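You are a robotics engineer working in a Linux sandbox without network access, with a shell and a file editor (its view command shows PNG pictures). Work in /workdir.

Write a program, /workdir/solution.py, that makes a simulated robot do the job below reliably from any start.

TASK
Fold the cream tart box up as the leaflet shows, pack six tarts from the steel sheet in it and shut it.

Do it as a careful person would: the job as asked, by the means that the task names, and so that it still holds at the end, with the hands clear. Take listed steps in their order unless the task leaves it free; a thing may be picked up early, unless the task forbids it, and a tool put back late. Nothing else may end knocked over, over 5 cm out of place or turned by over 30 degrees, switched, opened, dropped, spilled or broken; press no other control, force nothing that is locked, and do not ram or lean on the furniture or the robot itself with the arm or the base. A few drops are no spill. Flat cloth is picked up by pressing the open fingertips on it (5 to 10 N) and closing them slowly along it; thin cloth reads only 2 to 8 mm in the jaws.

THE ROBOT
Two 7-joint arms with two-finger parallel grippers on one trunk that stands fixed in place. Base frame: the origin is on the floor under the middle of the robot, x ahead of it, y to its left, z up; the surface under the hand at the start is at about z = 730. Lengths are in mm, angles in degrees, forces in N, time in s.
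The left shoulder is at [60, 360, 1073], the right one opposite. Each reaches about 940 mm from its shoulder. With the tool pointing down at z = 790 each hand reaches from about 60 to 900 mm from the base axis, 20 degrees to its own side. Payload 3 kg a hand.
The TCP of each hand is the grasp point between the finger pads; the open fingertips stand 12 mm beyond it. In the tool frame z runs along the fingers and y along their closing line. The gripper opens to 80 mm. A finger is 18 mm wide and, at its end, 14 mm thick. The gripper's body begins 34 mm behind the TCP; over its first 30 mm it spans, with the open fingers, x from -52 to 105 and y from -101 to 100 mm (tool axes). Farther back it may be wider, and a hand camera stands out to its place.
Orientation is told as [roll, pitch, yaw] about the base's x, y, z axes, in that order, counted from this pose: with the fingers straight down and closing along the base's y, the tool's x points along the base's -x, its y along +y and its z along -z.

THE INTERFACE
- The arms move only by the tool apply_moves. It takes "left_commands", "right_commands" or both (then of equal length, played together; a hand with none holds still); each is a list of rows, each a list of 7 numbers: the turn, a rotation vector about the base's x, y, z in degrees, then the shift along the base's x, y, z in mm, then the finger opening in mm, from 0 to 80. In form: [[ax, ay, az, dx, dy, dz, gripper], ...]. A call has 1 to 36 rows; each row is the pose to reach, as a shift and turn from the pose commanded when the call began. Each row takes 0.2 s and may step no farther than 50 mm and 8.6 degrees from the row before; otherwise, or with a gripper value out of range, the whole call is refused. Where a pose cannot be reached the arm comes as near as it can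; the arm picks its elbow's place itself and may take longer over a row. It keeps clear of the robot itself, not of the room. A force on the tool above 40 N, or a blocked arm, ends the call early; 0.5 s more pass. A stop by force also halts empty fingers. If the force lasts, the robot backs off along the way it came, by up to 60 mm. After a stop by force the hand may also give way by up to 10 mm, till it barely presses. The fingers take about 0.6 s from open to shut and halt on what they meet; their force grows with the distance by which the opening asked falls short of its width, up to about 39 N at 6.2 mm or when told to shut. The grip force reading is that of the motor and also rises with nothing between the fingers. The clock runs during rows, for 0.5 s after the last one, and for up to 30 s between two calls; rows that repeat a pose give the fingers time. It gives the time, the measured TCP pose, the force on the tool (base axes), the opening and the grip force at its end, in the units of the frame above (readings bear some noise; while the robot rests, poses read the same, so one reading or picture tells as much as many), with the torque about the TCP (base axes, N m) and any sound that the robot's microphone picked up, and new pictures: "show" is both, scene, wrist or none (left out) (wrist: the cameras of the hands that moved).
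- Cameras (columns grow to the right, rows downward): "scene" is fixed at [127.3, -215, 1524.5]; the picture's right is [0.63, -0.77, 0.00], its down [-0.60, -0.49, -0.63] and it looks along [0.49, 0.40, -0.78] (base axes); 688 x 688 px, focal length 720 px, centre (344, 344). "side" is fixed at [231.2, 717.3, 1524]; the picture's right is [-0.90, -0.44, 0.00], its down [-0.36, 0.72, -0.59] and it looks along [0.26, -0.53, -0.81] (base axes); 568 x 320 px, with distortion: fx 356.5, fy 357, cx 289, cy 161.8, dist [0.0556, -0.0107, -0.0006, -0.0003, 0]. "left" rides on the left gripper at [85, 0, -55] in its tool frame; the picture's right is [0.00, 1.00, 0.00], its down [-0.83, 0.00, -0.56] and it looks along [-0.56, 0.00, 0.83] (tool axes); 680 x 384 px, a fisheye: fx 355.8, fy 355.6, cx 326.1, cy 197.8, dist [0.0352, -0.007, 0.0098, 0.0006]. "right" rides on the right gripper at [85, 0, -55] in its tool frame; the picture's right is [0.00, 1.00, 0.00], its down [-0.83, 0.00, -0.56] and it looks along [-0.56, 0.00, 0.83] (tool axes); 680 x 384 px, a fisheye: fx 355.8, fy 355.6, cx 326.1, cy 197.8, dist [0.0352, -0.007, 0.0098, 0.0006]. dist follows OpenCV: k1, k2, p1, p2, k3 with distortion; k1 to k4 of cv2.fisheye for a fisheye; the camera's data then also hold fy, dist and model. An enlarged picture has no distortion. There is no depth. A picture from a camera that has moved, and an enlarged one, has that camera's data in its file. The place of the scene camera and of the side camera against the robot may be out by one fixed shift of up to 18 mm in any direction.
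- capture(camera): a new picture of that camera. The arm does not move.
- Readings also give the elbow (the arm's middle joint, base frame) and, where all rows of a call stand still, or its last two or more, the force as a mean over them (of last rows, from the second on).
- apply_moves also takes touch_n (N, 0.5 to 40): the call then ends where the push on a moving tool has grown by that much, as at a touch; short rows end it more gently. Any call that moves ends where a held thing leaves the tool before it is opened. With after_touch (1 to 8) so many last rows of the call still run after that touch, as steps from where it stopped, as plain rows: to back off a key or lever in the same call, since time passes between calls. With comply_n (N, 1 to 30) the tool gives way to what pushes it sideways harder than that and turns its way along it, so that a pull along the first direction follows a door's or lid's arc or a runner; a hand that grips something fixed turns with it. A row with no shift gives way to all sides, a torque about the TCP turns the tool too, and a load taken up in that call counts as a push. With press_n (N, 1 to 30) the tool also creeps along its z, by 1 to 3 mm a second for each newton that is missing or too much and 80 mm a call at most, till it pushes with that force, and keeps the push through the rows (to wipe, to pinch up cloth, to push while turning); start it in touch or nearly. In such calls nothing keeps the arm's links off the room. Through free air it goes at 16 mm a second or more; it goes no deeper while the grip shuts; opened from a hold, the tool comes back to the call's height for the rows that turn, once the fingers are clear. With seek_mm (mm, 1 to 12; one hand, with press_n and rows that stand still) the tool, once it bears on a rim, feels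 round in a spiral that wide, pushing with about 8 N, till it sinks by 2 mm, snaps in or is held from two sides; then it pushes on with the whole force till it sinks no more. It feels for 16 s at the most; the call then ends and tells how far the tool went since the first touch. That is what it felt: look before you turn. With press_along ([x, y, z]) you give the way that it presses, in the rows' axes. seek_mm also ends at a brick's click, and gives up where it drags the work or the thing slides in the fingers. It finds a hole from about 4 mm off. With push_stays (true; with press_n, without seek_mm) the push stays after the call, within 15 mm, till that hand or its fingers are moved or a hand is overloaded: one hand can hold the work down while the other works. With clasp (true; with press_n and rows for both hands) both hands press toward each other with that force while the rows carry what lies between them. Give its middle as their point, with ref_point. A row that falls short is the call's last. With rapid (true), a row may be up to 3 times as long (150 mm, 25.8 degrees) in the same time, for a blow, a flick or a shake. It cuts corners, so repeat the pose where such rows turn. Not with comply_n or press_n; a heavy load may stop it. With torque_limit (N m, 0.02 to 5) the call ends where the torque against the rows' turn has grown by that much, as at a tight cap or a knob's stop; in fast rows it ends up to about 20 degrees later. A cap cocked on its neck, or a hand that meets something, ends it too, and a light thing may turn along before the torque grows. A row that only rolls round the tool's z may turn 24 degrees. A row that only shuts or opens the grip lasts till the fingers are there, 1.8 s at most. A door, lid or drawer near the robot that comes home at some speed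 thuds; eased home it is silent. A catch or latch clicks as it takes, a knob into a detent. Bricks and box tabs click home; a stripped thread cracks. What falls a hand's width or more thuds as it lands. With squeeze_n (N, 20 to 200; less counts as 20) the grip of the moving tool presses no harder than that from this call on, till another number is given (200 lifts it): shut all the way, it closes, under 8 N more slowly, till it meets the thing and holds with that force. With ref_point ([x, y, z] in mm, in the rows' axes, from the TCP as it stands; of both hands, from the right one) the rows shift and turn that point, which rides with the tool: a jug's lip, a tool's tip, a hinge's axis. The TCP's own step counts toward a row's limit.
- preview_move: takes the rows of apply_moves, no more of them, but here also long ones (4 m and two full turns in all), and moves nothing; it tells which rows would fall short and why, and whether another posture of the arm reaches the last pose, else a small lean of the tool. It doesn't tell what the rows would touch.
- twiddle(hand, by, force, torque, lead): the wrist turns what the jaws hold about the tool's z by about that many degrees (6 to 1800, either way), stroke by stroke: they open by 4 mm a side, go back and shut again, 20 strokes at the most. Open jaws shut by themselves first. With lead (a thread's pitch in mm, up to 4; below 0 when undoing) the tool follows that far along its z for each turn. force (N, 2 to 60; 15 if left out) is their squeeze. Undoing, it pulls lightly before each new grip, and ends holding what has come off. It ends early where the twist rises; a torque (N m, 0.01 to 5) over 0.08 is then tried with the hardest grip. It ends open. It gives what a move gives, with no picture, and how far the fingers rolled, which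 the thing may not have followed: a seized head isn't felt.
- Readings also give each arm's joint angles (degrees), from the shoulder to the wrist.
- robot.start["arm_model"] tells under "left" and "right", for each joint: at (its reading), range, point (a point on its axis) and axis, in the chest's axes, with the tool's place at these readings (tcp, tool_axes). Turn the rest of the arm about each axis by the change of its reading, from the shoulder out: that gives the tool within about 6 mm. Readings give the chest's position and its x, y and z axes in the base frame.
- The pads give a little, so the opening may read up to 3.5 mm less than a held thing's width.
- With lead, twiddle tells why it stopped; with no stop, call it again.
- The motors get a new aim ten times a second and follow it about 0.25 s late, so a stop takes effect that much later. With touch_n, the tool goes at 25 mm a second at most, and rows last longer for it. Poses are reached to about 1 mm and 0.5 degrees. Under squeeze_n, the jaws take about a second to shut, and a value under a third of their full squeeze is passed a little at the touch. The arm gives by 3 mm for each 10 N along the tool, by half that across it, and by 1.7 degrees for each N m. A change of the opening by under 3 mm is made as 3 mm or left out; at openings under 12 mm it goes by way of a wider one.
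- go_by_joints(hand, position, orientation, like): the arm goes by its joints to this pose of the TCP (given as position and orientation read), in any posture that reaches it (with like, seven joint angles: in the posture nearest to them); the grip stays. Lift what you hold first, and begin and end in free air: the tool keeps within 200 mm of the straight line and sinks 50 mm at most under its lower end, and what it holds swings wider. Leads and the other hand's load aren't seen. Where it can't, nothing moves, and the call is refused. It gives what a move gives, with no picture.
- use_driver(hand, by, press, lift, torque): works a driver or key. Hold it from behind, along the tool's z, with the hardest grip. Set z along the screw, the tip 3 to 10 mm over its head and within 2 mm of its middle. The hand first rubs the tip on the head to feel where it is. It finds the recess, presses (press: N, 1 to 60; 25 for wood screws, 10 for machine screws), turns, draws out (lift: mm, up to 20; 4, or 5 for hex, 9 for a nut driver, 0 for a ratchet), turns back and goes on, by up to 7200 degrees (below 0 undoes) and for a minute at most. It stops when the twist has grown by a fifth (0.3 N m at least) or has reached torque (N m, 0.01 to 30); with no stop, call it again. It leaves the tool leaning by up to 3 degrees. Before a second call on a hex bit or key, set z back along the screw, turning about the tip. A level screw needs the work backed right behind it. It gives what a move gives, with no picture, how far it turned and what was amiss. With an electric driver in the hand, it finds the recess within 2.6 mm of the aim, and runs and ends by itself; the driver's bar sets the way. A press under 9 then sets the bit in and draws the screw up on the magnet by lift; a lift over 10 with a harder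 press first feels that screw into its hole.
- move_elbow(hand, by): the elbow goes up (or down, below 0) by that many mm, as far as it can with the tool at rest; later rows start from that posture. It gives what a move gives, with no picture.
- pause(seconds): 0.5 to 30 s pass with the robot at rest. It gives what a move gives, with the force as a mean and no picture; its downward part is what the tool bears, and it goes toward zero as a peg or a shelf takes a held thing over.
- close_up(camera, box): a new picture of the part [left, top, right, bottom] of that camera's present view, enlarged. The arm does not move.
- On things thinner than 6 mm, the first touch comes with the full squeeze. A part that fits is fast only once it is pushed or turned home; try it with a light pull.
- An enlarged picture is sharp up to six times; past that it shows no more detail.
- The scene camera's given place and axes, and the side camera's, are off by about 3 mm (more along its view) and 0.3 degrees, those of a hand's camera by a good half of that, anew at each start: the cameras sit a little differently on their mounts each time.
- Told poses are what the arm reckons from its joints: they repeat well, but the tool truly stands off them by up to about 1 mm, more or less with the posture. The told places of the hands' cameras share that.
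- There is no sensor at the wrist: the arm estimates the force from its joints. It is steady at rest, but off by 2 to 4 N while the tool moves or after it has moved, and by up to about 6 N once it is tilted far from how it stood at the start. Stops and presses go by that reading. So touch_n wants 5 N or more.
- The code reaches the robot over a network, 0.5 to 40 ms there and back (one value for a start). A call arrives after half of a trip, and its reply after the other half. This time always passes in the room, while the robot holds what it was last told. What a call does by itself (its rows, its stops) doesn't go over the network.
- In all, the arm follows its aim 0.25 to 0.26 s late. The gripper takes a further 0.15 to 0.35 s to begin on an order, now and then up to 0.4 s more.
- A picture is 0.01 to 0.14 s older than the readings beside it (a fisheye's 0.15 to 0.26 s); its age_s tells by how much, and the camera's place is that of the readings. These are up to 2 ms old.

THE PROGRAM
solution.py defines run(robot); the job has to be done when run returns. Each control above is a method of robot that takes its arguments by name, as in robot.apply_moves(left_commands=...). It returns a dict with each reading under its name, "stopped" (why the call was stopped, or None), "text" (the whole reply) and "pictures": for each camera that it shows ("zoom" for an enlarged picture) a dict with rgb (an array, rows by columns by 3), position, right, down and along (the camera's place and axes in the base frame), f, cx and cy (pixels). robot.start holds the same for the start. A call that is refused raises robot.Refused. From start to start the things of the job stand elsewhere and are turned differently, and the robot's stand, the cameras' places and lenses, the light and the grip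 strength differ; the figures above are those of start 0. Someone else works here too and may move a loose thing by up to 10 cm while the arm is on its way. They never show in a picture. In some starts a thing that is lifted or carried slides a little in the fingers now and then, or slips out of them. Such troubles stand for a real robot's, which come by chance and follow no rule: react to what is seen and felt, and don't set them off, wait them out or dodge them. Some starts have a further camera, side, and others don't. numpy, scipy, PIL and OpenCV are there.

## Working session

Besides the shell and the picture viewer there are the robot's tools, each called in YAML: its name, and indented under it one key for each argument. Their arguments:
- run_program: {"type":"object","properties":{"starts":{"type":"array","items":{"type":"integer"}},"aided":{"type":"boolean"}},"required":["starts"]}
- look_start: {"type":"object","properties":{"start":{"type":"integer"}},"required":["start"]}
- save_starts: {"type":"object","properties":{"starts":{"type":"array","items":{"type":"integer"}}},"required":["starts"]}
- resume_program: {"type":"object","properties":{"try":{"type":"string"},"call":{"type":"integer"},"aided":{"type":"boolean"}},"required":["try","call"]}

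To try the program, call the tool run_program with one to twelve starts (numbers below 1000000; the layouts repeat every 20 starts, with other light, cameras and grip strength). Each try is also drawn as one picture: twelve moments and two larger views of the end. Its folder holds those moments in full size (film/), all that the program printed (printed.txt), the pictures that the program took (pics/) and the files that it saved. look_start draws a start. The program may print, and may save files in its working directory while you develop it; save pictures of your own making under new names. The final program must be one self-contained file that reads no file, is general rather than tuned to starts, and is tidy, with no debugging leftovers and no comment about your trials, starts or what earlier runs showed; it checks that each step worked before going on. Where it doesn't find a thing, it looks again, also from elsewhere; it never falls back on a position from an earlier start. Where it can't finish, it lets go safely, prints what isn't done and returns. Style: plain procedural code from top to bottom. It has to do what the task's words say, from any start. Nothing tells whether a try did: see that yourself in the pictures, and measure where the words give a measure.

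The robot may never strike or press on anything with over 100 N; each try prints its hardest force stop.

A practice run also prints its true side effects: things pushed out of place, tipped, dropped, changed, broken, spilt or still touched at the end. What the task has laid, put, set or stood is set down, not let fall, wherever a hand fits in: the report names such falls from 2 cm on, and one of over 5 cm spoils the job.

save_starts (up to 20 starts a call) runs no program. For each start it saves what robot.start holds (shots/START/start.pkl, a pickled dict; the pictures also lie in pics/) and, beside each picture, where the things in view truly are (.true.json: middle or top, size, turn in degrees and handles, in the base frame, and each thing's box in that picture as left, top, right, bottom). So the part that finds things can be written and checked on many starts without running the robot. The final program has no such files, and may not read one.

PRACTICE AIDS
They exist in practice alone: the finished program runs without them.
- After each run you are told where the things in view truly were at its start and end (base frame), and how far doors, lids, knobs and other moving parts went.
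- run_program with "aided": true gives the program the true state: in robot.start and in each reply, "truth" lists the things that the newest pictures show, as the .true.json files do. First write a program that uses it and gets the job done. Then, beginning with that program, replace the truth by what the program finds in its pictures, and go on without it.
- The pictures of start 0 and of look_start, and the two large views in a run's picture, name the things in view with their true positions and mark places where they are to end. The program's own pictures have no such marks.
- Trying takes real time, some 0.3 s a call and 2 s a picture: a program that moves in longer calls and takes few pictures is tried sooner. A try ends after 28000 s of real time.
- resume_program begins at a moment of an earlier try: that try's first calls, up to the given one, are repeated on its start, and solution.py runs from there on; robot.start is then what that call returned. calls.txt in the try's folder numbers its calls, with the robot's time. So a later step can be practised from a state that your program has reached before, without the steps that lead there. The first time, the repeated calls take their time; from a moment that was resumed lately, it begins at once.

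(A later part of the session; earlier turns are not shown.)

```bash
cd /workdir; cat src/z_dev.py dev.py lg.sh sm.sh fn.sh; ./dev.py; tail -5 solution.py
```

```text
# ---- development harness
import json, time, traceback
np.set_printoptions(precision=1, suppress=True, linewidth=200)
RESUME = None
LAST = 99
D = {'T': {}, 'n': 0, 'tarts': [], 'fmax': 0}
TN = {'lid flap': 'tuck'}
def log(*a):
    with open('log.txt', 'a') as f: print('%4d %5.0f' % (D['n'], S['reply'].get('time', 0)), *a, file=f)
def note(r):
    ts = r.get('truth') or []
    for t in ts:
        n = t['name'].replace('cream tart box ', '')
        n = n.replace('left', 'R').replace('right', 'left').replace('R', 'right').replace('lid wing', 'wing'); n = TN.get(n, n)
        D['T'][n] = t
    if any(t['name'] == 'tart' for t in ts): D['tarts'] = [t['centre'] for t in ts if t['name'] == 'tart']
class Spy:
    def __init__(s, r): s.r = r; s.start = r.start; s.Refused = r.Refused
    def __getattr__(s, k):
        def f(**kw):
            r = getattr(s.r, k)(**kw); D['n'] += 1; note(r)
            if k == 'preview_move' and 'fall short' in r['text']: log('   !! preview', r['text'][:260].replace('\n', ' '))
            if k == 'apply_moves':
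                ls = [l[:150] for l in r['text'].split('\n') if 'short by' in l or 'sound' in l or 'heard' in l]
                if ls or r['stopped']: log('   !!', (r['stopped'] or '')[:150], ls)
                with open('moves.txt', 'a') as o:
                    print(D['n'], '%.1f' % r['time'], [x.name for x in traceback.extract_stack() if x.name not in ('f', 'w', 'move_both', 'move', 'work')][-1], end=' ', file=o)
                    if 'box' in S:
                        keep = S['reply']; S['reply'] = r
                        for h in HANDS:
                            p, A = measured(h); print(h[0].upper() + ('*' if h + '_commands' in kw else ''), to_box(p + A @ TIP), 'F', box_force(h), 'g%.1f/%.1f' % (r[h + '_finger_gap'], r[h + '_finger_force']), 'tl %.0f ey %.0f' % (tilt_of(h), r[h + '_elbow'][1]), end=' | ', file=o)
                        S['reply'] = keep
                    print(file=o)
            return r
        return f
def tilt_of(h):
    m = S['arms'][h]; q = reading(h, 'joint angles'); P = np.array(m['point'], float); A = np.array(m['axis'], float)
    for i in range(6):
        R = rot(A[i], q[i] - m['at'][i]); P[i + 1:] = (P[i + 1:] - P[i]) @ R.T + P[i]; A[i + 1:] = A[i + 1:] @ R.T
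    l = unit(P[5] - P[0]); lev = unit(np.cross(Z, l)); e = P[3] - P[0]
    return np.degrees(np.arctan2(e @ lev, e @ np.cross(l, lev))) * SIDE[h]
def short(n): return ''.join(w[0] for w in n.split()) if ' ' in n else n
def boxstr(b): return '(%.1f %.1f %.1f) ' % (b['x'], b['y'], b['yaw']) + ' '.join('%s=%.0f' % (short(k), v) for k, v in b.items() if k not in PLACE and abs(v) > 0.5)
def truthstr():
    t = D['T'].get('cream tart box')
    if not t: return ''
    return 'TRUE (%d %d %d t%d) ' % (*t['centre'][:2], t['yaw'], t['tilt']) + ' '.join('%s=%.0f' % (short(k), v['now']) for k, v in D['T'].items() if abs(v.get('now', 0)) > 0.5)
def wrap(name, before=None, after=None):
    g = globals()[name]
    def w(*a, **k):
        if before: before(*a, **k)
        r = g(*a, **k)
        if after: after(r, *a, **k)
        return r
    w.__name__ = name; globals()[name] = w
wrap('fit', after=lambda r, *a, **k: D.update(fit=r))
wrap('contradiction', after=lambda r, views, box: log('     fit', boxstr({k: box[k] for k in PLACE}), 'n %d spread %.2f contra %.2f' % (D['fit'][1], D['fit'][2], r)))
wrap('locate', after=lambda r, *a, **k: log('  located', 'moved %.1f' % r, boxstr(S['box']), '|', truthstr()))
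wrap('survey', after=lambda r: log('  survey', boxstr(S['box']), truthstr(), 'edge', S['edge'], 'wall', S['wall'], 'leaflet', np.array(S['leaflet']), np.array(S['sheet'][0]), np.array(S['sheet'][1]), S['mount']))
wrap('confirm_place', after=lambda r, *a, **k: log('     fit hover %.1f' % distance_moved(D['fit'][0], S['box'])))
wrap('slide', before=lambda g: log('  slide to', g))
wrap('carry', before=lambda g, h: log('  carry to', g))
wrap('make_room', after=lambda r, st, la, y: log('  room', tilted_margins(st, [box_place()])[:, 0].round(), '%.0f' % step_margin(st, y, [box_place()])[0]))
wrap('push_edge', after=lambda r, h, p, o: log('  pushed', r, box_force(h).round()))
wrap('look_at_tarts', after=lambda r: log('  tarts in', [to_box([*t, 730])[:2].round().tolist() for t in r[0]], 'out', [t.round().tolist() for t in r[1]], 'TRUE', D['tarts']))
_print = print
def print(*a, **k):
    if 'file' not in k: log('PRINT', *[str(x)[:200] for x in a])
    _print(*a, **k)
_steps = steps
def plain(v):
    if isinstance(v, dict): return {k: plain(x) for k, x in v.items()}
    if isinstance(v, (list, tuple, np.ndarray)): return [plain(x) for x in v]
    return v.item() if isinstance(v, np.generic) else v
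def steps():
    for i, st in enumerate(_steps()):
        if (RESUME and i < RESUME['step']) or i > LAST + 1: continue
        log('STEP', i, st[0].__name__, st[1]['name'] if len(st) > 1 and isinstance(st[1], dict) else '')
        with open('state.jsonl', 'a') as f: _print(json.dumps({'step': i, 'call': D['n'], 'S': plain({k: v for k, v in S.items() if k not in ('robot', 'reply', 'aim', 'views')})}), file=f)
        if i <= LAST: yield st
_begin = begin
def begin(robot):
    robot = Spy(robot); note(robot.start)
    if not RESUME: return _begin(robot)
    S['clicks'] = 0; S['pinning'] = None; S.update(RESUME['S']); D['n'] = RESUME['call']; S.update(robot=robot, reply=robot.start, chest=np.array(S['chest']))
    for k in ('mount', 'shoulder'): S[k] = {h: np.array(v) for h, v in S[k].items()}
    S['aim'] = {h: measured(h) + (min(80, robot.start[h + '_finger_gap']),) for h in HANDS}
_work = work
def tracing(names, least=6, cam='right', every=1, when=lambda: True):
    global work
    def work(hand, poses, **k):
        if len(poses) < least or not when(): return _work(hand, poses, **k)
        for i in range(0, len(poses), every):
            _work(hand, poses[i:i + every], **k)
            S['robot'].capture(camera=cam)
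            p, A = measured(hand)
            log(' tr', hand[0], to_box(p + A @ TIP), 'F', box_force(hand).round(), ' '.join('%s=%.0f' % (short(n), D['T'][n]['now']) for n in names if n in D['T']))
wrap('free_spot', after=lambda r, i: log('  spot', np.array(r)))
wrap('tart_is_held', after=lambda r: log('     fit held', r) if r else log('  NOT HELD', D['tarts']))
#!/usr/bin/env python3
"""dev.py [last] | dev.py RUN STEP [last]: build solution.py with the harness"""
import sys,glob,json,py_compile
s=''.join(open(f).read() for f in sorted(glob.glob('/workdir/src/[a-g]_*.py')))+open('/workdir/src/z_dev.py').read()
a=sys.argv[1:]
if len(a)>=2:
    d=glob.glob('/workdir/runs/'+a[0]+'*')[0]
    st=[j for j in map(json.loads,open(d+'/state.jsonl')) if j['step']==int(a[1])][0]
    s=s.replace('RESUME = None','RESUME = '+repr(st)); print(d.split('/')[-1],'call',st['call']); a=a[2:]
if a: s=s.replace('LAST = 99','LAST = '+a[0])
open('/workdir/solution.py','w').write(s); py_compile.compile('/workdir/solution.py',doraise=True)
#!/bin/bash
# lg.sh RUN [width] [fromstep]
for d in runs/$1*; do echo "== $d"; python3 - $d ${2:-190} ${3:-0} <<'PY'
import sys,re
d,w,s=sys.argv[1],int(sys.argv[2]),int(sys.argv[3]); on=s==0; last={}
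for l in open(d+'/log.txt'):
    if ' STEP ' in l: on=int(l.split()[3])>=s
    if '     fit' in l or '  room ' in l or '!! stopped' in l: continue
    l=re.sub(r"\{'left': array.*",'',l); l=re.sub(r' \(the readings are from.*|; the commanded pose.*|out of reach, approached as far as the arm can','',l)
    if ' located ' in l:
        a,_,b=l.partition('|'); out=[]
        for k,part in (('m',a),('t',b)):
            def keep(m):
                key=k+m.group(1); v=int(m.group(2)); old=last.get(key,0)
                if abs(v-old)<3: return ''
                last[key]=v; return m.group(0)
            out.append(re.sub(r' (\w+)=(-?\d+)',keep,part.rstrip('\n')))
        l='|'.join(out).replace('located moved','loc').replace('TRUE ','').replace(' t0)',')')
    if on: print(re.sub(r' +',' ',l.rstrip())[:w])
PY
done
#!/bin/bash
# sm.sh RUN: troubles and counts per step
for d in runs/$1*; do python3 - $d <<'PY'
import sys,re
d=sys.argv[1]; out=[]; cur=None
for l in open(d+'/log.txt'):
    w=l.split()
    if ' STEP ' in l: cur=[w[3],w[0],0,[]]; out.append(cur)
    elif cur is None: continue
    elif ' located ' in l: cur[2]+=1
    elif ' slide to' in l or ' carry to' in l: cur[2]-=1; cur[3].append('mv')
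    elif 'packed and shut' in l: cur[3].append('DONE t=%s'%w[1])
    elif 'left the tool' in l and 'PRINT' not in l: cur[3].append(w[0]+':loss')
    elif 'PRINT' in l: cur[3].append(w[0]+':'+re.sub(r'stopped in row \d+ |the force on the tool passed its limit at| \(the readings.*|; the comm.*|Trouble: ','',l.split('PRINT ')[1].strip())[:60])
    elif 'would meet' in l: cur[3].append(w[0]+':guard')
    elif 'thud' in l: cur[3].append(w[0]+':thud')
    elif 'NOT HELD' in l: cur[3].append(w[0]+':notheld')
for o in out:
    seen={}
    for x in o[3]:
        k=x.split(':',1)[-1]; seen.setdefault(k,[x,0])[1]+=1
    o[3]=[x+('*%d'%n if n>1 else '') for x,n in seen.values()]
print(d[5:],' '.join('[%s@%s%s %s]'%(s,c,' x%d'%n if n>1 else '',', '.join(t)) for s,c,n,t in out if [x for x in t if not x.startswith('mv')] or (n>1 and s!='12') or n>7))
PY
done
m () 
{ 
    awk -v a=$2 -v b=$3 '$1>=a && $1<=b' runs/$1/moves.txt | sed -e 's/  */ /g' -e 's/\[ /[/g' | cut -c1-170;
    echo
}
            S['robot'].capture(camera=cam)
            p, A = measured(hand)
            log(' tr', hand[0], to_box(p + A @ TIP), 'F', box_force(hand).round(), ' '.join('%s=%.0f' % (short(n), D['T'][n]['now']) for n in names if n in D['T']))
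wrap('free_spot', after=lambda r, i: log('  spot', np.array(r)))
wrap('tart_is_held', after=lambda r: log('     fit held', r) if r else log('  NOT HELD', D['tarts']))
```

run_program:
  starts: [44,45,48,54,55,58]
  aided: true

```text
start 44: the program ran to its end; ended at 1267 s after 696 calls; force stops 0; side effects: none; picture: runs/105_start44/film.png
truly, at the start (base frame, mm): cream tart box middle [412.0, 183.0, 731.0], turned 9.0 degrees; tart middle [608.0, -202.0, 744.0], turned -103.0 degrees; cream tart box inside top [412.0, 185.0, 733.0], turned 9.0 degrees; tart middle [482.0, -97.0, 744.0], turned 22.0 degrees; tart middle [554.0, -113.0, 744.0], turned -28.0 degrees; tart middle [625.0, -130.0, 744.0], turned -78.0 degrees; tart middle [466.0, -169.0, 744.0], turned -3.0 degrees; tart middle [537.0, -185.0, 744.0], turned -53.0 degrees; cream tart box right side middle [525.0, 200.0, 731.0], turned to 0.0 degrees (shut 90.0, open 0.0); leaflet middle [738.0, 290.0, 863.0], turned -89.0 degrees; cream tart box right back ear middle [510.0, 298.0, 731.0], turned to 0.0 degrees (shut 90.0, open 0.0); cream tart box right front ear middle [540.0, 99.0, 731.0], turned to -0.0 degrees (shut 90.0, open 0.0); cream tart box back wall middle [398.0, 281.0, 731.0], turned to -0.0 degrees (shut 90.0, open 0.0); basket middle [505.0, -375.0, 748.0], turned -90.0 degrees; cream tart box front wall middle [427.0, 85.0, 731.0], turned to -0.0 degrees (shut 90.0, open 0.0); cream tart box wall top middle [431.0, 59.0, 731.0], turned to -0.0 degrees (shut 90.0, open 0.0)
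truly, at the end (base frame, mm): cream tart box middle [498.0, 152.0, 731.0], turned 15.0 degrees; tart middle [446.0, 167.0, 743.0], turned 21.0 degrees; cream tart box inside top [498.0, 153.0, 733.0], turned 15.0 degrees; tart middle [490.0, 179.0, 743.0], turned -30.0 degrees; tart middle [536.0, 191.0, 743.0], turned -78.0 degrees; tart middle [548.0, 143.0, 743.0], turned -103.0 degrees; cream tart box wall top middle [517.0, 81.0, 777.0], turned to 86.1 degrees (shut 90.0, open 0.0); cream tart box lid middle [496.0, 159.0, 776.0], turned to 93.2 degrees (shut 90.0, open 0.0); cream tart box lid flap middle [515.0, 89.0, 757.0], turned to 86.4 degrees (shut 90.0, open 0.0); cream tart box inner wall middle [516.0, 84.0, 755.0], turned to 92.9 degrees (shut 90.0, open 0.0); cream tart box left front ear middle [456.0, 64.0, 754.0], turned to 89.6 degrees (shut 90.0, open 0.0); cream tart box front wall middle [518.0, 78.0, 754.0], turned to 89.4 degrees (shut 90.0, open 0.0); cream tart box left lid wing middle [414.0, 133.0, 759.0], turned to 91.8 degrees (shut 90.0, open 0.0); cream tart box left side middle [410.0, 128.0, 754.0], turned to 89.7 degrees (shut 90.0, open 0.0); cream tart box right front ear middle [578.0, 97.0, 754.0], turned to 89.6 degrees (shut 90.0, open 0.0); cream tart box back wall middle [478.0, 227.0, 754.0], turned to 87.2 degrees (shut 90.0, open 0.0)
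truly, parts that move: cream tart box right side turns from 90 (shut) to 0 (open) degrees: 0 at the start, 0 to 142.2 on the way, 89.4 at the end; cream tart box right back ear turns from 90 (shut) to 0 (open) degrees: 0 at the start, -17.5 to 151.4 on the way, 89.3 at the end; cream tart box right front ear turns from 90 (shut) to 0 (open) degrees: -0 at the start, -17.5 to 144.2 on the way, 89.6 at the end; cream tart box back wall turns from 90 (shut) to 0 (open) degrees: -0 at the start, -0.3 to 90.6 on the way, 87.2 at the end; cream tart box front wall turns from 90 (shut) to 0 (open) degrees: -0 at the start, -0 to 90.6 on the way, 89.4 at the end; cream tart box wall top turns from 90 (shut) to 0 (open) degrees: -0 at the start, -0.1 to 97.5 on the way, 86.1 at the end; cream tart box right lid wing turns from 90 (shut) to 0 (open) degrees: 0 at the start, 0 to 156.2 on the way, 93.2 at the end; cream tart box lid turns from 90 (shut) to 0 (open) degrees: -0 at the start, -0 to 93.2 on the way, 93.2 at the end
Trouble: a hand fell short of its aim
Trouble: a hand fell short of its aim
Trouble: a hand fell short of its aim
Trouble: a hand fell short of its aim
On lifting the hands: stopped in row 5 (left hand): the arm was blocked (arm near the other arm); the commanded pose is now the measured one
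On lifting the hands: a hand fell short of its aim
The box is folded, packed and shut.

start 45: the program ran to its end; ended at 330 s after 155 calls; force stops 1, the hardest at 40 N; side effects: none; picture: runs/105_start45/film.png
truly, at the start (base frame, mm): cream tart box middle [411.0, 174.0, 731.0], turned -2.0 degrees; tart middle [553.0, -94.0, 744.0], turned -74.0 degrees; cream tart box inside top [412.0, 176.0, 733.0], turned -2.0 degrees; tart middle [409.0, -72.0, 744.0], turned 26.0 degrees; tart middle [397.0, -145.0, 744.0], turned 1.0 degrees; tart middle [470.0, -156.0, 744.0], turned -49.0 degrees; tart middle [481.0, -83.0, 744.0], turned -24.0 degrees; tart middle [542.0, -167.0, 744.0], turned -99.0 degrees; leaflet middle [703.0, 292.0, 863.0], turned -96.0 degrees; basket middle [455.0, -375.0, 748.0], turned -90.0 degrees; cream tart box right side middle [526.0, 171.0, 731.0], turned to 0.0 degrees (shut 90.0, open 0.0); cream tart box right back ear middle [528.0, 270.0, 731.0], turned to 0.0 degrees (shut 90.0, open 0.0); steel sheet middle [475.0, -119.0, 734.0], turned 81.0 degrees; cream tart box right front ear middle [522.0, 69.0, 731.0], turned to -0.0 degrees (shut 90.0, open 0.0); cream tart box right lid wing middle [521.0, 367.0, 731.0], turned to 0.0 degrees (shut 90.0, open 0.0); cream tart box back wall middle [414.0, 274.0, 731.0], turned to -0.0 degrees (shut 90.0, open 0.0)
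truly, at the end (base frame, mm): cream tart box middle [428.0, 249.0, 731.0], turned -3.0 degrees; tart middle [553.0, -94.0, 744.0], turned -74.0 degrees; cream tart box inside top [428.0, 251.0, 733.0], turned -3.0 degrees; tart middle [409.0, -72.0, 744.0], turned 26.0 degrees; tart middle [397.0, -145.0, 744.0], turned 1.0 degrees; tart middle [470.0, -156.0, 744.0], turned -49.0 degrees; tart middle [481.0, -83.0, 744.0], turned -24.0 degrees; tart middle [542.0, -167.0, 744.0], turned -99.0 degrees; cream tart box left side middle [334.0, 254.0, 754.0], turned to 84.8 degrees (shut 90.0, open 0.0); cream tart box left back ear middle [337.0, 352.0, 754.0], turned to -6.1 degrees (shut 90.0, open 0.0); cream tart box lid middle [438.0, 442.0, 732.0], turned to -0.0 degrees (shut 90.0, open 0.0); cream tart box lid flap middle [442.0, 531.0, 732.0], turned to 0.0 degrees (shut 90.0, open 0.0); cream tart box right lid wing middle [542.0, 439.0, 732.0], turned to 0.2 degrees (shut 90.0, open 0.0); cream tart box back wall middle [433.0, 348.0, 732.0], turned to 0.0 degrees (shut 90.0, open 0.0); cream tart box right back ear middle [527.0, 343.0, 754.0], turned to -0.8 degrees (shut 90.0, open 0.0); cream tart box left front ear middle [326.0, 152.0, 754.0], turned to -6.2 degrees (shut 90.0, open 0.0)
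truly, parts that move: cream tart box right side turns from 90 (shut) to 0 (open) degrees: 0 at the start, 0 to 141.5 on the way, 84.2 at the end; cream tart box right back ear turns from 90 (shut) to 0 (open) degrees: 0 at the start, -14.7 to 0.1 on the way, -0.8 at the end; cream tart box right front ear turns from 90 (shut) to 0 (open) degrees: -0 at the start, -14.8 to -0 on the way, -0.9 at the end; cream tart box right lid wing turns from 90 (shut) to 0 (open) degrees: 0 at the start, 0 to 0.2 on the way, 0.2 at the end; cream tart box back wall turns from 90 (shut) to 0 (open) degrees: -0 at the start, -0.2 to 0.1 on the way, 0 at the end; cream tart box lid flap turns from 90 (shut) to 0 (open) degrees: 0 at the start, 0 to 0 on the way, 0 at the end; cream tart box lid turns from 90 (shut) to 0 (open) degrees: 0 at the start, 0 to 0.1 on the way, -0 at the end; cream tart box left lid wing turns from 90 (shut) to 0 (open) degrees: 0 at the start, 0 to 0.2 on the way, 0.2 at the end
Trouble: stopped in row 27 (left hand): the force on the tool passed its limit at 40 N (the readings are from after the stop); the commanded pose is now the measured one
Trouble: stopped in row 11 (left hand): the arm was blocked (forearm on something outside); the commanded pose is now the measured one
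On lifting the hands: stopped in row 3 (left hand): the arm was blocked (forearm on something outside); the commanded pose is now the measured one
On lifting the hands: stopped in row 2 (left hand): the arm was blocked; the commanded pose is now the measured one
Trouble: stopped in row 11 (left hand): the arm was blocked (forearm on something outside); the commanded pose is now the measured one
On lifting the hands: stopped in row 3 (left hand): the arm was blocked (forearm on something outside); the commanded pose is now the measured one
On lifting the hands: stopped in row 1 (left hand): the arm was blocked (forearm on something outside); the commanded pose is now the measured one
On lifting the hands: stopped in row 1 (left hand): the arm was blocked (forearm on something outside); the commanded pose is now the measured one
On lifting the hands: stopped in row 2 (left hand): the arm was blocked (forearm on something outside); the commanded pose is now the measured one
Not done: the hands cannot be lifted clear

start 48: the program ran to its end; ended at 1273 s after 684 calls; force stops 0; side effects: none; picture: runs/105_start48/film.png
truly, at the start (base frame, mm): cream tart box middle [452.0, 268.0, 731.0], turned 6.0 degrees; tart middle [440.0, -108.0, 744.0], turned 159.0 degrees; cream tart box inside top [452.0, 270.0, 733.0], turned 6.0 degrees; tart middle [374.0, -27.0, 744.0], turned 84.0 degrees; tart middle [447.0, -34.0, 744.0], turned 134.0 degrees; tart middle [367.0, -100.0, 744.0], turned 109.0 degrees; tart middle [512.0, -115.0, 744.0], turned -151.0 degrees; tart middle [520.0, -41.0, 744.0], turned -176.0 degrees; basket middle [505.0, -325.0, 748.0], turned -90.0 degrees; cream tart box front wall middle [463.0, 170.0, 731.0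], turned to -0.0 degrees (shut 90.0, open 0.0); cream tart box wall top middle [466.0, 144.0, 731.0], turned to -0.0 degrees (shut 90.0, open 0.0); cream tart box right side middle [565.0, 281.0, 731.0], turned to 0.0 degrees (shut 90.0, open 0.0); cream tart box inner wall middle [468.0, 119.0, 731.0], turned to 0.0 degrees (shut 90.0, open 0.0); cream tart box right front ear middle [576.0, 180.0, 731.0], turned to -0.0 degrees (shut 90.0, open 0.0); steel sheet middle [443.0, -71.0, 734.0], turned -96.0 degrees; leaflet middle [739.0, 207.0, 863.0], turned -91.0 degrees
truly, at the end (base frame, mm): cream tart box middle [465.0, 117.0, 731.0], turned 2.0 degrees; tart middle [417.0, 144.0, 743.0], turned 86.0 degrees; cream tart box inside top [465.0, 119.0, 733.0], turned 2.0 degrees; tart middle [464.0, 146.0, 743.0], turned 136.0 degrees; tart middle [510.0, 148.0, 743.0], turned -174.0 degrees; tart middle [418.0, 95.0, 743.0], turned 112.0 degrees; tart middle [465.0, 96.0, 743.0], turned 160.0 degrees; tart middle [512.0, 98.0, 743.0], turned -148.0 degrees; cream tart box wall top middle [467.0, 44.0, 777.0], turned to 82.6 degrees (shut 90.0, open 0.0); cream tart box back wall middle [463.0, 195.0, 754.0], turned to 87.4 degrees (shut 90.0, open 0.0); cream tart box front wall middle [467.0, 40.0, 754.0], turned to 89.4 degrees (shut 90.0, open 0.0); cream tart box inner wall middle [467.0, 48.0, 755.0], turned to 96.4 degrees (shut 90.0, open 0.0); cream tart box lid middle [465.0, 124.0, 773.0], turned to 95.3 degrees (shut 90.0, open 0.0); cream tart box lid flap middle [467.0, 52.0, 752.0], turned to 84.4 degrees (shut 90.0, open 0.0); cream tart box left front ear middle [404.0, 42.0, 754.0], turned to 89.6 degrees (shut 90.0, open 0.0); cream tart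 box right back ear middle [529.0, 193.0, 754.0], turned to 89.4 degrees (shut 90.0, open 0.0)
truly, parts that move: cream tart box front wall turns from 90 (shut) to 0 (open) degrees: -0 at the start, -0 to 90.6 on the way, 89.4 at the end; cream tart box wall top turns from 90 (shut) to 0 (open) degrees: -0 at the start, -0 to 97.4 on the way, 82.6 at the end; cream tart box right side turns from 90 (shut) to 0 (open) degrees: 0 at the start, 0 to 141.1 on the way, 89.7 at the end; cream tart box inner wall turns from 90 (shut) to 0 (open) degrees: 0 at the start, 0 to 109.3 on the way, 96.4 at the end; cream tart box right front ear turns from 90 (shut) to 0 (open) degrees: -0 at the start, -1 to 147.9 on the way, 89.6 at the end; cream tart box lid turns from 90 (shut) to 0 (open) degrees: 0 at the start, -0.2 to 95.3 on the way, 95.3 at the end; cream tart box back wall turns from 90 (shut) to 0 (open) degrees: -0 at the start, -0.3 to 90.6 on the way, 87.4 at the end; cream tart box right lid wing turns from 90 (shut) to 0 (open) degrees: 0 at the start, 0 to 153.2 on the way, 91.2 at the end
Trouble: stopped in row 17 (left hand): the arm was blocked (arm near the other arm); the commanded pose is now the measured one
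Trouble: stopped in row 16 (left hand): the arm was blocked (arm near the other arm); the commanded pose is now the measured one
Trouble: a hand fell short of its aim
Trouble: a hand fell short of its aim
Trouble: a hand fell short of its aim
Trouble: a hand fell short of its aim
The box is folded, packed and shut.

start 54: the program ran to its end; ended at 1208 s after 651 calls; force stops 0; side effects: none; picture: runs/105_start54/film.png
truly, at the start (base frame, mm): cream tart box middle [545.0, 260.0, 731.0], turned -30.0 degrees; tart middle [717.0, -31.0, 744.0], turned 174.0 degrees; cream tart box inside top [546.0, 262.0, 733.0], turned -30.0 degrees; tart middle [646.0, -11.0, 744.0], turned 124.0 degrees; tart middle [626.0, -83.0, 744.0], turned 149.0 degrees; tart middle [696.0, -103.0, 744.0], turned -161.0 degrees; tart middle [576.0, 9.0, 744.0], turned 74.0 degrees; tart middle [556.0, -63.0, 744.0], turned 99.0 degrees; cream tart box back wall middle [595.0, 346.0, 731.0], turned to -0.0 degrees (shut 90.0, open 0.0); cream tart box left back ear middle [495.0, 403.0, 731.0], turned to 0.0 degrees (shut 90.0, open 0.0); basket middle [605.0, -325.0, 748.0], turned -90.0 degrees; cream tart box left side middle [446.0, 317.0, 731.0], turned to 0.0 degrees (shut 90.0, open 0.0); steel sheet middle [636.0, -47.0, 734.0], turned -106.0 degrees; cream tart box lid middle [641.0, 428.0, 731.0], turned to 0.0 degrees (shut 90.0, open 0.0); cream tart box left lid wing middle [553.0, 482.0, 731.0], turned to 0.0 degrees (shut 90.0, open 0.0); cream tart box right back ear middle [693.0, 289.0, 731.0], turned to 0.0 degrees (shut 90.0, open 0.0)
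truly, at the end (base frame, mm): cream tart box middle [459.0, 264.0, 731.0], turned -7.0 degrees; tart middle [416.0, 294.0, 743.0], turned 59.0 degrees; cream tart box inside top [459.0, 265.0, 733.0], turned -7.0 degrees; tart middle [463.0, 287.0, 743.0], turned 109.0 degrees; tart middle [509.0, 282.0, 743.0], turned 160.0 degrees; tart middle [409.0, 247.0, 743.0], turned 85.0 degrees; tart middle [457.0, 240.0, 743.0], turned 149.0 degrees; tart middle [503.0, 236.0, 743.0], turned -160.0 degrees; cream tart box wall top middle [450.0, 191.0, 777.0], turned to 83.4 degrees (shut 90.0, open 0.0); cream tart box lid middle [460.0, 271.0, 776.0], turned to 93.1 degrees (shut 90.0, open 0.0); cream tart box lid flap middle [451.0, 199.0, 757.0], turned to 86.4 degrees (shut 90.0, open 0.0); cream tart box inner wall middle [451.0, 194.0, 755.0], turned to 95.6 degrees (shut 90.0, open 0.0); cream tart box front wall middle [450.0, 187.0, 754.0], turned to 89.4 degrees (shut 90.0, open 0.0); cream tart box right front ear middle [513.0, 183.0, 754.0], turned to 89.6 degrees (shut 90.0, open 0.0); cream tart box left front ear middle [388.0, 198.0, 754.0], turned to 89.6 degrees (shut 90.0, open 0.0); cream tart box right lid wing middle [545.0, 258.0, 759.0], turned to 92.3 degrees (shut 90.0, open 0.0)
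truly, parts that move: cream tart box back wall turns from 90 (shut) to 0 (open) degrees: -0 at the start, -0.5 to 90.6 on the way, 87.2 at the end; cream tart box left back ear turns from 90 (shut) to 0 (open) degrees: 0 at the start, -19 to 148.9 on the way, 89.4 at the end; cream tart box left side turns from 90 (shut) to 0 (open) degrees: 0 at the start, -0.1 to 142.7 on the way, 89.9 at the end; cream tart box lid turns from 90 (shut) to 0 (open) degrees: 0 at the start, -0.1 to 93.1 on the way, 93.1 at the end; cream tart box left lid wing turns from 90 (shut) to 0 (open) degrees: 0 at the start, -0.1 to 152.9 on the way, 91.1 at the end; cream tart box right back ear turns from 90 (shut) to 0 (open) degrees: 0 at the start, -12.1 to 147.3 on the way, 89.3 at the end; cream tart box left front ear turns from 90 (shut) to 0 (open) degrees: -0 at the start, -19 to 144.4 on the way, 89.6 at the end; cream tart box front wall turns from 90 (shut) to 0 (open) degrees: -0 at the start, -0 to 91.6 on the way, 89.4 at the end
Trouble: a hand fell short of its aim
Trouble: a hand fell short of its aim
Trouble: the tart has slipped
The box is folded, packed and shut.

start 55: the program ran to its end; ended at 1176 s after 653 calls; force stops 0; side effects: none; picture: runs/105_start55/film.png
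truly, at the start (base frame, mm): cream tart box middle [402.0, 233.0, 731.0], turned -4.0 degrees; tart middle [309.0, -163.0, 744.0], turned 114.0 degrees; cream tart box inside top [402.0, 235.0, 733.0], turned -4.0 degrees; tart middle [382.0, -164.0, 744.0], turned 164.0 degrees; tart middle [457.0, -92.0, 744.0], turned -171.0 degrees; tart middle [384.0, -90.0, 744.0], turned 139.0 degrees; tart middle [311.0, -89.0, 744.0], turned 89.0 degrees; tart middle [455.0, -166.0, 744.0], turned -146.0 degrees; leaflet middle [726.0, 234.0, 863.0], turned -95.0 degrees; cream tart box right side middle [516.0, 225.0, 731.0], turned to 0.0 degrees (shut 90.0, open 0.0); basket middle [455.0, -375.0, 748.0], turned -90.0 degrees; cream tart box right back ear middle [522.0, 323.0, 731.0], turned to 0.0 degrees (shut 90.0, open 0.0); cream tart box back wall middle [409.0, 332.0, 731.0], turned to -0.0 degrees (shut 90.0, open 0.0); cream tart box right front ear middle [508.0, 123.0, 731.0], turned to -0.0 degrees (shut 90.0, open 0.0); cream tart box right lid wing middle [519.0, 421.0, 731.0], turned to 0.0 degrees (shut 90.0, open 0.0); cream tart box front wall middle [395.0, 134.0, 731.0], turned to -0.0 degrees (shut 90.0, open 0.0)
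truly, at the end (base frame, mm): cream tart box middle [478.0, 226.0, 731.0], turned 15.0 degrees; tart middle [426.0, 241.0, 743.0], turned 89.0 degrees; cream tart box inside top [477.0, 227.0, 733.0], turned 15.0 degrees; tart middle [470.0, 253.0, 743.0], turned 139.0 degrees; tart middle [515.0, 265.0, 743.0], turned -170.0 degrees; tart middle [438.0, 192.0, 743.0], turned 114.0 degrees; tart middle [483.0, 205.0, 743.0], turned 165.0 degrees; tart middle [530.0, 218.0, 743.0], turned -147.0 degrees; cream tart box wall top middle [497.0, 155.0, 777.0], turned to 86.4 degrees (shut 90.0, open 0.0); cream tart box lid middle [476.0, 233.0, 776.0], turned to 93.1 degrees (shut 90.0, open 0.0); cream tart box lid flap middle [495.0, 163.0, 758.0], turned to 86.5 degrees (shut 90.0, open 0.0); cream tart box inner wall middle [496.0, 159.0, 755.0], turned to 92.7 degrees (shut 90.0, open 0.0); cream tart box left front ear middle [436.0, 138.0, 754.0], turned to 89.6 degrees (shut 90.0, open 0.0); cream tart box front wall middle [498.0, 152.0, 754.0], turned to 89.4 degrees (shut 90.0, open 0.0); cream tart box left lid wing middle [393.0, 207.0, 759.0], turned to 90.3 degrees (shut 90.0, open 0.0); cream tart box left side middle [389.0, 202.0, 754.0], turned to 90.1 degrees (shut 90.0, open 0.0)
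truly, parts that move: cream tart box right side turns from 90 (shut) to 0 (open) degrees: 0 at the start, 0 to 139.8 on the way, 89.5 at the end; cream tart box right back ear turns from 90 (shut) to 0 (open) degrees: 0 at the start, -11.2 to 147.7 on the way, 89.3 at the end; cream tart box back wall turns from 90 (shut) to 0 (open) degrees: -0 at the start, -0.4 to 90.6 on the way, 87.2 at the end; cream tart box right front ear turns from 90 (shut) to 0 (open) degrees: -0 at the start, -1 to 147.2 on the way, 89.6 at the end; cream tart box right lid wing turns from 90 (shut) to 0 (open) degrees: 0 at the start, 0 to 155.7 on the way, 92.9 at the end; cream tart box front wall turns from 90 (shut) to 0 (open) degrees: -0 at the start, -0.1 to 90.6 on the way, 89.4 at the end; cream tart box lid turns from 90 (shut) to 0 (open) degrees: 0 at the start, 0 to 93.1 on the way, 93.1 at the end; cream tart box lid flap turns from 90 (shut) to 0 (open) degrees: 0 at the start, 0 to 118.1 on the way, 86.5 at the end
Trouble: a hand fell short of its aim
Trouble: the arms have too little room here
Trouble: a hand fell short of its aim
The box is folded, packed and shut.

start 58: the program ran to its end; ended at 1090 s after 615 calls; force stops 0; side effects: none; picture: runs/105_start58/film.png
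truly, at the start (base frame, mm): cream tart box middle [543.0, 277.0, 731.0], turned 11.0 degrees; tart middle [590.0, 5.0, 744.0], turned -94.0 degrees; cream tart box inside top [542.0, 278.0, 733.0], turned 11.0 degrees; tart middle [645.0, -84.0, 744.0], turned -119.0 degrees; tart middle [628.0, -154.0, 744.0], turned -169.0 degrees; tart middle [662.0, -13.0, 744.0], turned -69.0 degrees; tart middle [573.0, -66.0, 744.0], turned -144.0 degrees; tart middle [556.0, -137.0, 744.0], turned 166.0 degrees; steel sheet middle [609.0, -75.0, 734.0], turned -14.0 degrees; cream tart box front wall middle [562.0, 179.0, 731.0], turned to -0.0 degrees (shut 90.0, open 0.0); cream tart box wall top middle [567.0, 154.0, 731.0], turned to -0.0 degrees (shut 90.0, open 0.0); cream tart box left side middle [431.0, 254.0, 731.0], turned to 0.0 degrees (shut 90.0, open 0.0); basket middle [555.0, -325.0, 748.0], turned -90.0 degrees; cream tart box left front ear middle [451.0, 154.0, 731.0], turned to -0.0 degrees (shut 90.0, open 0.0); cream tart box inner wall middle [572.0, 129.0, 731.0], turned to 0.0 degrees (shut 90.0, open 0.0); cream tart box back wall middle [523.0, 374.0, 731.0], turned to -0.0 degrees (shut 90.0, open 0.0)
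truly, at the end (base frame, mm): cream tart box middle [470.0, 224.0, 731.0], turned 12.0 degrees; tart middle [417.0, 242.0, 743.0], turned -96.0 degrees; cream tart box inside top [469.0, 226.0, 733.0], turned 12.0 degrees; tart middle [463.0, 252.0, 743.0], turned -72.0 degrees; tart middle [509.0, 261.0, 743.0], turned -147.0 degrees; tart middle [427.0, 194.0, 743.0], turned -121.0 degrees; tart middle [473.0, 204.0, 743.0], turned 164.0 degrees; tart middle [628.0, -154.0, 744.0], turned -169.0 degrees; steel sheet middle [609.0, -75.0, 734.0], turned -14.0 degrees; basket middle [555.0, -325.0, 748.0], turned -90.0 degrees; cream tart box lid flap middle [426.0, 430.0, 873.0], turned to 69.4 degrees (shut 90.0, open 0.0); cream tart box right front ear middle [547.0, 166.0, 754.0], turned to 89.6 degrees (shut 90.0, open 0.0); cream tart box wall top middle [485.0, 152.0, 777.0], turned to 85.2 degrees (shut 90.0, open 0.0); cream tart box front wall middle [486.0, 149.0, 754.0], turned to 89.4 degrees (shut 90.0, open 0.0); cream tart box inner wall middle [484.0, 156.0, 755.0], turned to 93.8 degrees (shut 90.0, open 0.0); cream tart box lid middle [435.0, 386.0, 807.0], turned to 6.8 degrees (shut 90.0, open 0.0)
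truly, parts that move: cream tart box front wall turns from 90 (shut) to 0 (open) degrees: -0 at the start, -0 to 90.7 on the way, 89.4 at the end; cream tart box wall top turns from 90 (shut) to 0 (open) degrees: -0 at the start, -0 to 97.7 on the way, 85.2 at the end; cream tart box left side turns from 90 (shut) to 0 (open) degrees: 0 at the start, -0.1 to 141.3 on the way, 89.8 at the end; cream tart box left front ear turns from 90 (shut) to 0 (open) degrees: -0 at the start, -14.4 to 143.3 on the way, 89.6 at the end; cream tart box inner wall turns from 90 (shut) to 0 (open) degrees: 0 at the start, 0 to 108.3 on the way, 93.8 at the end; cream tart box back wall turns from 90 (shut) to 0 (open) degrees: -0 at the start, -0.5 to 36.4 on the way, 36.3 at the end; cream tart box lid turns from 90 (shut) to 0 (open) degrees: 0 at the start, -0.3 to 19.6 on the way, 6.8 at the end; cream tart box left lid wing turns from 90 (shut) to 0 (open) degrees: 0 at the start, -0.1 to 153 on the way, 91.3 at the end
Trouble: the box seems to have moved
Trouble: the box seems to have moved
Trouble: another tart lies in the way of the fingers
Trouble: another tart lies in the way of the fingers
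Trouble: another tart lies in the way of the fingers
Trouble: another tart lies in the way of the fingers
Trouble: another tart lies in the way of the fingers
Trouble: another tart lies in the way of the fingers
Trouble: another tart lies in the way of the fingers
Trouble: another tart lies in the way of the fingers
Trouble: another tart lies in the way of the fingers
Not done: not all six tarts are packed
```

```bash
cd /workdir; ./sm.sh 105; ./lg.sh 105_start44 200 | grep -v "pushed\|spot\|tarts in" | head -120
```

```text
105_start44 [2@63 x2 mv] [7@220 x2 ] [8@264 x3 mv*3, 278:guard*2, 278:a hand fell short of its aim*2] [9@337 x3 mv*3, 351:guard*4, 351:a hand fell short of its aim*2, 412:On lifting the hands: (left hand): the arm was blocked (arm , 414:On lifting the hands: a hand fell short of its aim] [12@473 x7 mv, 498:loss*7] [13@673 DONE t=1267]
105_start45 [1@12 mv*3, 18:(left hand):  40 N] [3@110 mv, 124:guard*2, 124:(left hand): the arm was blocked (forearm on something outsi*2, 126:On lifting the hands: (left hand): the arm was blocked (fore*5, 129:On lifting the hands: (left hand): the arm was blocked, 155:Not done: the hands cannot be lifted clear]
105_start48 [1@12 x2 mv] [3@110 x5 mv*3, 124:guard*4, 124:(left hand): the arm was blocked (arm near the other arm)*2, 138:a hand fell short of its aim*2] [7@272 x2 293:loss] [9@352 x3 353:guard*2, 353:a hand fell short of its aim*2, mv*2] [12@464 x7 475:loss*5] [13@639 x2 DONE t=1272]
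105_start54 [1@10 x2 mv] [3@105 x3 mv*3, 118:guard*3, 118:a hand fell short of its aim*2] [7@247 x2 ] [12@404 x8 485:loss*3, 524:notheld*2, 525:the tart has slipped] [13@627 DONE t=1208]
105_start55 [3@83 x3 mv*3, 97:guard*2, 97:a hand fell short of its aim, 120:the arms have too little room here] [7@230 x3 ] [8@308 x2 mv*2, 322:guard, 322:a hand fell short of its aim] [12@446 x7 461:loss*5] [13@630 DONE t=1176]
105_start58 [7@184 x2 ] [10@290 x2 mv*2, 295:the box seems to have moved*2] [12@366 x14 380:loss*4, 531:another tart lies in the way of the fingers*9, 615:Not done: not all six tarts are packed]
== runs/105_start44
 0 0 STEP 0 survey
 27 36 survey (412.2 182.5 8.3) TRUE (412 183 9 t0) edge 290.0 wall 732.0 leaflet [644. 296. 2.] [ 543.8 -149.9] [ 73.5 145.3]
 27 36 STEP 1 do_flap left side
 27 36 slide to [375. 281. 15.]
 39 63 loc 16.1 (382.6 267.0 15.5) | (383 269 16)
 63 128 loc 1.1 (380.2 268.7 15.8) ls=82 | (380 270 16) ls=85 lbe=-6 lfe=-6
 63 128 STEP 2 do_flap right side
 63 128 carry to [447. 269. 33.]
 76 151 loc 1.4 (447.3 267.8 32.8) | (447 270 33)
 102 219 loc 1.7 (449.6 269.1 33.1) | (450 271 33)
 128 286 loc 2.9 (451.3 269.0 33.4) ls=78 rs=90 | (453 272 34) rs=84
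 128 286 STEP 3 do_ear right back ear
 128 286 carry to [450. 242. 9.]
 141 308 loc 1.4 (449.0 242.5 8.8) ls=83 rs=83 | (449 244 9)
 158 343 loc 1.0 (449.6 242.5 9.0) rbe=82 | (450 244 9) rbe=87
 158 343 STEP 4 do_ear left back ear
 174 377 loc 1.3 (450.3 243.6 9.1) lbe=82 | (451 245 9) lbe=90
 174 377 STEP 5 do_ear right front ear
 191 411 loc 2.7 (452.0 244.7 9.4) rs=78 rfe=82 | (452 246 10) rfe=84 rs=79
 191 411 STEP 6 do_ear left front ear
 191 411 carry to [447. 239. 7.]
 204 430 loc 0.9 (446.8 238.8 7.2) rs=84 | (447 240 8) rs=85
 220 463 loc 1.8 (446.0 239.8 6.7) lfe=82 | (446 241 7) ls=88 lfe=85
 220 463 STEP 7 do_front
 247 513 !! ['heard: click, click']
 254 531 loc 1.1 (446.9 239.7 6.8) ls=89 rs=89 fw=89 wt=84 iw=95 | (447 241 7) lfe=90 fw=89 wt=81 iw=98 rfe=90 rs=89
 264 542 loc 0.9 (446.3 240.0 6.7) | (447 241 7) wt=86 iw=93
 264 542 STEP 8 do_flap left wing
 264 542 carry to [462. 230. 24.]
 277 562 loc 1.2 (461.0 229.8 23.9) | (462 231 24)
 278 562 !! ['left hand : row 11 (row 11: the arm would meet the other arm; short by 6.0 mm and 3.0 degrees)']
 278 569 PRINT Trouble: a hand fell short of its aim
 284 579 loc 0.7 (461.2 229.1 23.8) | (462 231 24)
 284 579 carry to [492. 254. 39.]
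 296 598 loc 1.7 (490.8 253.8 39.2) | (492 255 39)
 297 598 !! ['left hand : row 13 (row 13: the arm would meet the other arm; short by 16.0 mm and 0.0 degrees)']
 297 603 PRINT Trouble: a hand fell short of its aim
 302 610 loc 0.6 (491.0 254.1 39.1) | (492 255 39)
 302 610 carry to [492. 308. 48.]
 314 629 loc 1.7 (491.9 308.2 48.5) | (492 308 48)
 337 685 loc 2.2 (491.2 308.3 48.0) lw=94 | (491 309 48) lw=93
 337 685 STEP 9 do_flap right wing
 337 685 carry to [513. 197. 17.]
 350 706 loc 1.6 (512.4 198.0 17.2) lw=91 | (513 199 18)
 351 706 !! ['left hand : row 14 (row 14: the arm would meet the other arm; short by 11.0 mm and 0.0 degrees)']
 351 713 PRINT Trouble: a hand fell short of its aim
 357 723 loc 0.8 (512.6 197.2 17.3) | (513 199 18)
 357 723 carry to [501. 140. 13.]
 370 743 loc 1.3 (500.2 141.0 12.9) | (501 142 13)
 371 743 !! ['left hand : row 15 (row 15: the arm would meet the other arm; short by 22.0 mm and 0.0 degrees)']
 371 749 PRINT Trouble: a hand fell short of its aim
 377 758 loc 0.5 (500.6 141.3 13.0) | (501 142 13)
 377 758 carry to [525. 92. 21.]
 390 779 loc 0.3 (524.9 91.8 20.9) | (525 93 21)
 412 831 PRINT On lifting the hands: stopped in row 5 (left hand): the arm was blocked (arm near the other arm)
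 414 834 !! ['left hand : row 1 (row 1: the arm would meet the other arm; short by 9.0 mm and 0.0 degrees)']
 414 834 PRINT On lifting the hands: a hand fell short of its aim
 425 853 loc 2.7 (528.9 92.9 21.3) lw=88 rw=95 | (529 94 21) rw=92
 425 853 STEP 10 do_flap tuck
 450 912 loc 1.4 (532.2 92.6 21.3) tuck=68 | (532 93 22) tuck=69
 450 912 STEP 11 do_back
 473 961 loc 2.0 (531.1 93.4 21.6) lw=91 rw=100 bw=38 lid=5 | (532 94 22) bw=37 lid=7
 473 961 STEP 12 do_tarts
 476 964 loc 0.9 (531.7 93.5 21.5) lid=8 | (532 94 22)
 479 969 carry to [498. 152. 15.]
 491 989 loc 1.2 (497.2 152.1 15.1) rw=97 | (498 153 15)
 514 1015 loc 0.4 (497.2 152.0 15.2) | (498 153 15)
 546 1056 loc 0.3 (497.0 151.9 15.2) | (497 153 15)
 581 1099 loc 0.4 (496.6 152.2 15.2) lid=5 | (497 153 15)
 608 1131 loc 1.0 (497.4 151.9 15.1) | (497 153 15)
 639 1170 loc 0.4 (497.1 152.3 15.1) | (497 153 15)
 670 1208 loc 0.5 (497.4 151.8 15.2) | (497 153 15)
 673 1213 STEP 13 do_lid
 696 1267 loc 1.7 (497.8 151.0 14.8) rw=100 tuck=65 bw=87 lid=89 | (498 152 15) bw=87 lid=93 tuck=86
 696 1267 PRINT The box is folded, packed and shut.
```

```bash
cd /workdir; . fn.sh; grep -n " room \|fit hover" runs/105_start44/log.txt | sed -n 1,60p | cut -c1-100 | awk '$2>=260 && $2<=400' | head -30; m 105_start44 274 280; m 105_start44 296 298; m 105_start44 314 320;  m 105_start44 350 352; m 105_start44 390 394; m 105_start44 409 416
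```

```text
100: 269   550      fit hover 1.6
104: 277   562   room [19.  4. -1.] 19
112: 289   587      fit hover 2.0
116: 296   598   room [19.  3. 11.] 19
124: 307   618      fit hover 1.1
128: 314   629   room [20.  4. 13.] 20
130: 317   634      fit hover 2.7
138: 342   693      fit hover 0.8
142: 350   706   room [20. 11.  4.] 20
150: 362   731      fit hover 1.6
154: 370   743   room [20. 10.  6.] 20
162: 382   766      fit hover 1.7
166: 390   779   room [20. 15. 12.] 20
168: 393   784      fit hover 1.1
274 561.0 go L* [51. 231.9 279.8] F [-2. -1. 1.4] g79.9/0.1 tl -5 ey 315 | R* [-58.8 -15.9 279.6] F [-0.5 -2.3 -1.9] g79.9/0.0 tl 3 ey -205 | 
278 568.9 go L* [133.6 205.9 203.6] F [-0.4 -1.2 0.3] g35.9/0.0 tl 45 ey 589 | R* [-49.3 205.5 201.4] F [-1.5 -0.7 0.5] g79.9/0.0 tl 59 ey -106 | 
279 570.6 let_go L* [133.6 205.9 203.8] F [-0.4 -0.9 0.1] g35.9/0.0 tl 45 ey 589 | R* [-50.2 205.6 201.3] F [-2.6 -0.3 0.3] g79.9/0.1 tl 59 ey -107 | 
280 573.9 go L* [50.3 232.1 279.7] F [0.5 -1.4 0.4] g79.9/0.2 tl 42 ey 539 | R* [-59.4 -15.5 279.2] F [0.4 -1.1 -1.9] g79.9/0.1 tl 71 ey -282 | 

297 603.0 go L* [137.8 204.6 153.6] F [-1.2 -2.3 0.6] g35.9/0.1 tl 16 ey 470 | R* [-49.1 204.4 139.9] F [-0.8 1.7 -2. ] g79.5/0.1 tl -5 ey -80 | 
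298 604.7 let_go L* [138. 205. 153.4] F [-0.8 -2.4 -0.5] g35.9/0.1 tl 16 ey 470 | R* [-49.4 204.7 139.4] F [-1. 1.9 -2.4] g79.5/0.0 tl -5 ey -80 | 

315 634.5 go L* [137.3 204.9 75.9] F [-0.9 -1.2 1.2] g35.9/0.0 tl -11 ey 352 | R* [-49.4 204.4 77.7] F [-1.8 0.3 -0.6] g79.9/0.0 tl -3 ey -60 | 
319 636.2 press_down L [137.3 204.9 75.9] F [-0.9 -1.1 1.3] g35.9/0.0 tl -11 ey 352 | R* [-48.9 205. 8.7] F [-1.7 -0. -0.4] g79.9/0.1 tl -4 ey -49 | 
320 637.7 press_down L [137.2 204.9 76. ] F [-1. -1.1 1.3] g35.9/0.1 tl -11 ey 352 | R* [-48.1 205.5 5.8] F [-2.9 -1.2 10.4] g79.9/0.0 tl -4 ey -48 | 

351 712.9 go L* [55.1 230.1 181.5] F [0.7 -1.6 1.1] g79.9/0.0 tl 41 ey 574 | R* [-138.3 205.7 168.7] F [1.8 -2.3 -3. ] g35.9/0.1 tl 31 ey -109 | 
352 714.6 let_go L* [55.2 230.2 181.6] F [0.5 -1.7 1.1] g79.9/0.0 tl 41 ey 574 | R* [-138.4 205.7 168.9] F [1.6 -2.2 -2.8] g35.9/0.1 tl 31 ey -109 | 

391 784.5 go L* [55.3 230.2 77.5] F [0.9 -2.6 1.5] g79.9/0.1 tl -21 ey 238 | R* [-137.5 205. 74.3] F [0.4 1.3 -0.4] g35.5/0.0 tl 2 ey -127 | 

409 825.9 fold_flap L [55.2 229.3 5.4] F [6.1 0.6 19. ] g79.9/0.0 tl -24 ey 218 | R* [-121.7 206.2 74.7] F [0.5 -1. -2.6] g35.5/0.1 tl 1 ey -121 | 
410 827.2 lift_off L* [55.8 229.6 9.6] F [0.8 -1.4 0.1] g79.9/0.0 tl -25 ey 216 | R [-121.2 206.3 75. ] F [0.4 -0.6 -2.7] g35.5/0.1 tl 1 ey -122 | 
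411 829.9 let_go L* [55.3 229.9 90.4] F [-1.1 -1.6 -0.7] g79.9/0.1 tl -21 ey 244 | R* [-121.7 205.1 90.1] F [-0.1 0.3 -0.8] g35.5/0.1 tl 1 ey -127 | 
412 831.4 go L* [56.6 230.3 203.5] F [1.5 -1.2 0.9] g79.9/0.1 tl -3 ey 344 | R* [-119.8 198.9 204.9] F [0.1 -1. -1.6] g57.7/0.1 tl 1 ey -168 | 
413 833.5 let_go L* [56.4 230.2 203.5] F [-0.7 -1.6 1.1] g79.9/0.2 tl -3 ey 343 | R* [-120.2 198.6 204.4] F [0.1 -0.8 -1.5] g79.5/0.1 tl 1 ey -168 | 
414 834.2 draw_back L* [45.9 233.8 203.3] F [-0. -1.7 0.9] g79.9/0.1 tl 2 ey 371 | R [-119.9 198.3 204.4] F [1.3 -1.4 -2. ] g79.5/0.1 tl 1 ey -168 | 
415 836.0 let_go L* [46.1 233.9 203.4] F [0.5 -1.7 1.7] g79.9/0.2 tl 2 ey 370 | R* [-120.1 198.3 204.4] F [0.9 -1.3 -2.7] g79.5/0.0 tl 1 ey -168 | 
416 837.1 draw_back L [46.2 234.1 203.3] F [0.4 -2.7 1.7] g79.9/0.0 tl 2 ey 371 | R* [-170.5 150.8 239.6] F [-0.1 -1.7 -1.9] g79.5/0.1 tl 1 ey -226 | 
```

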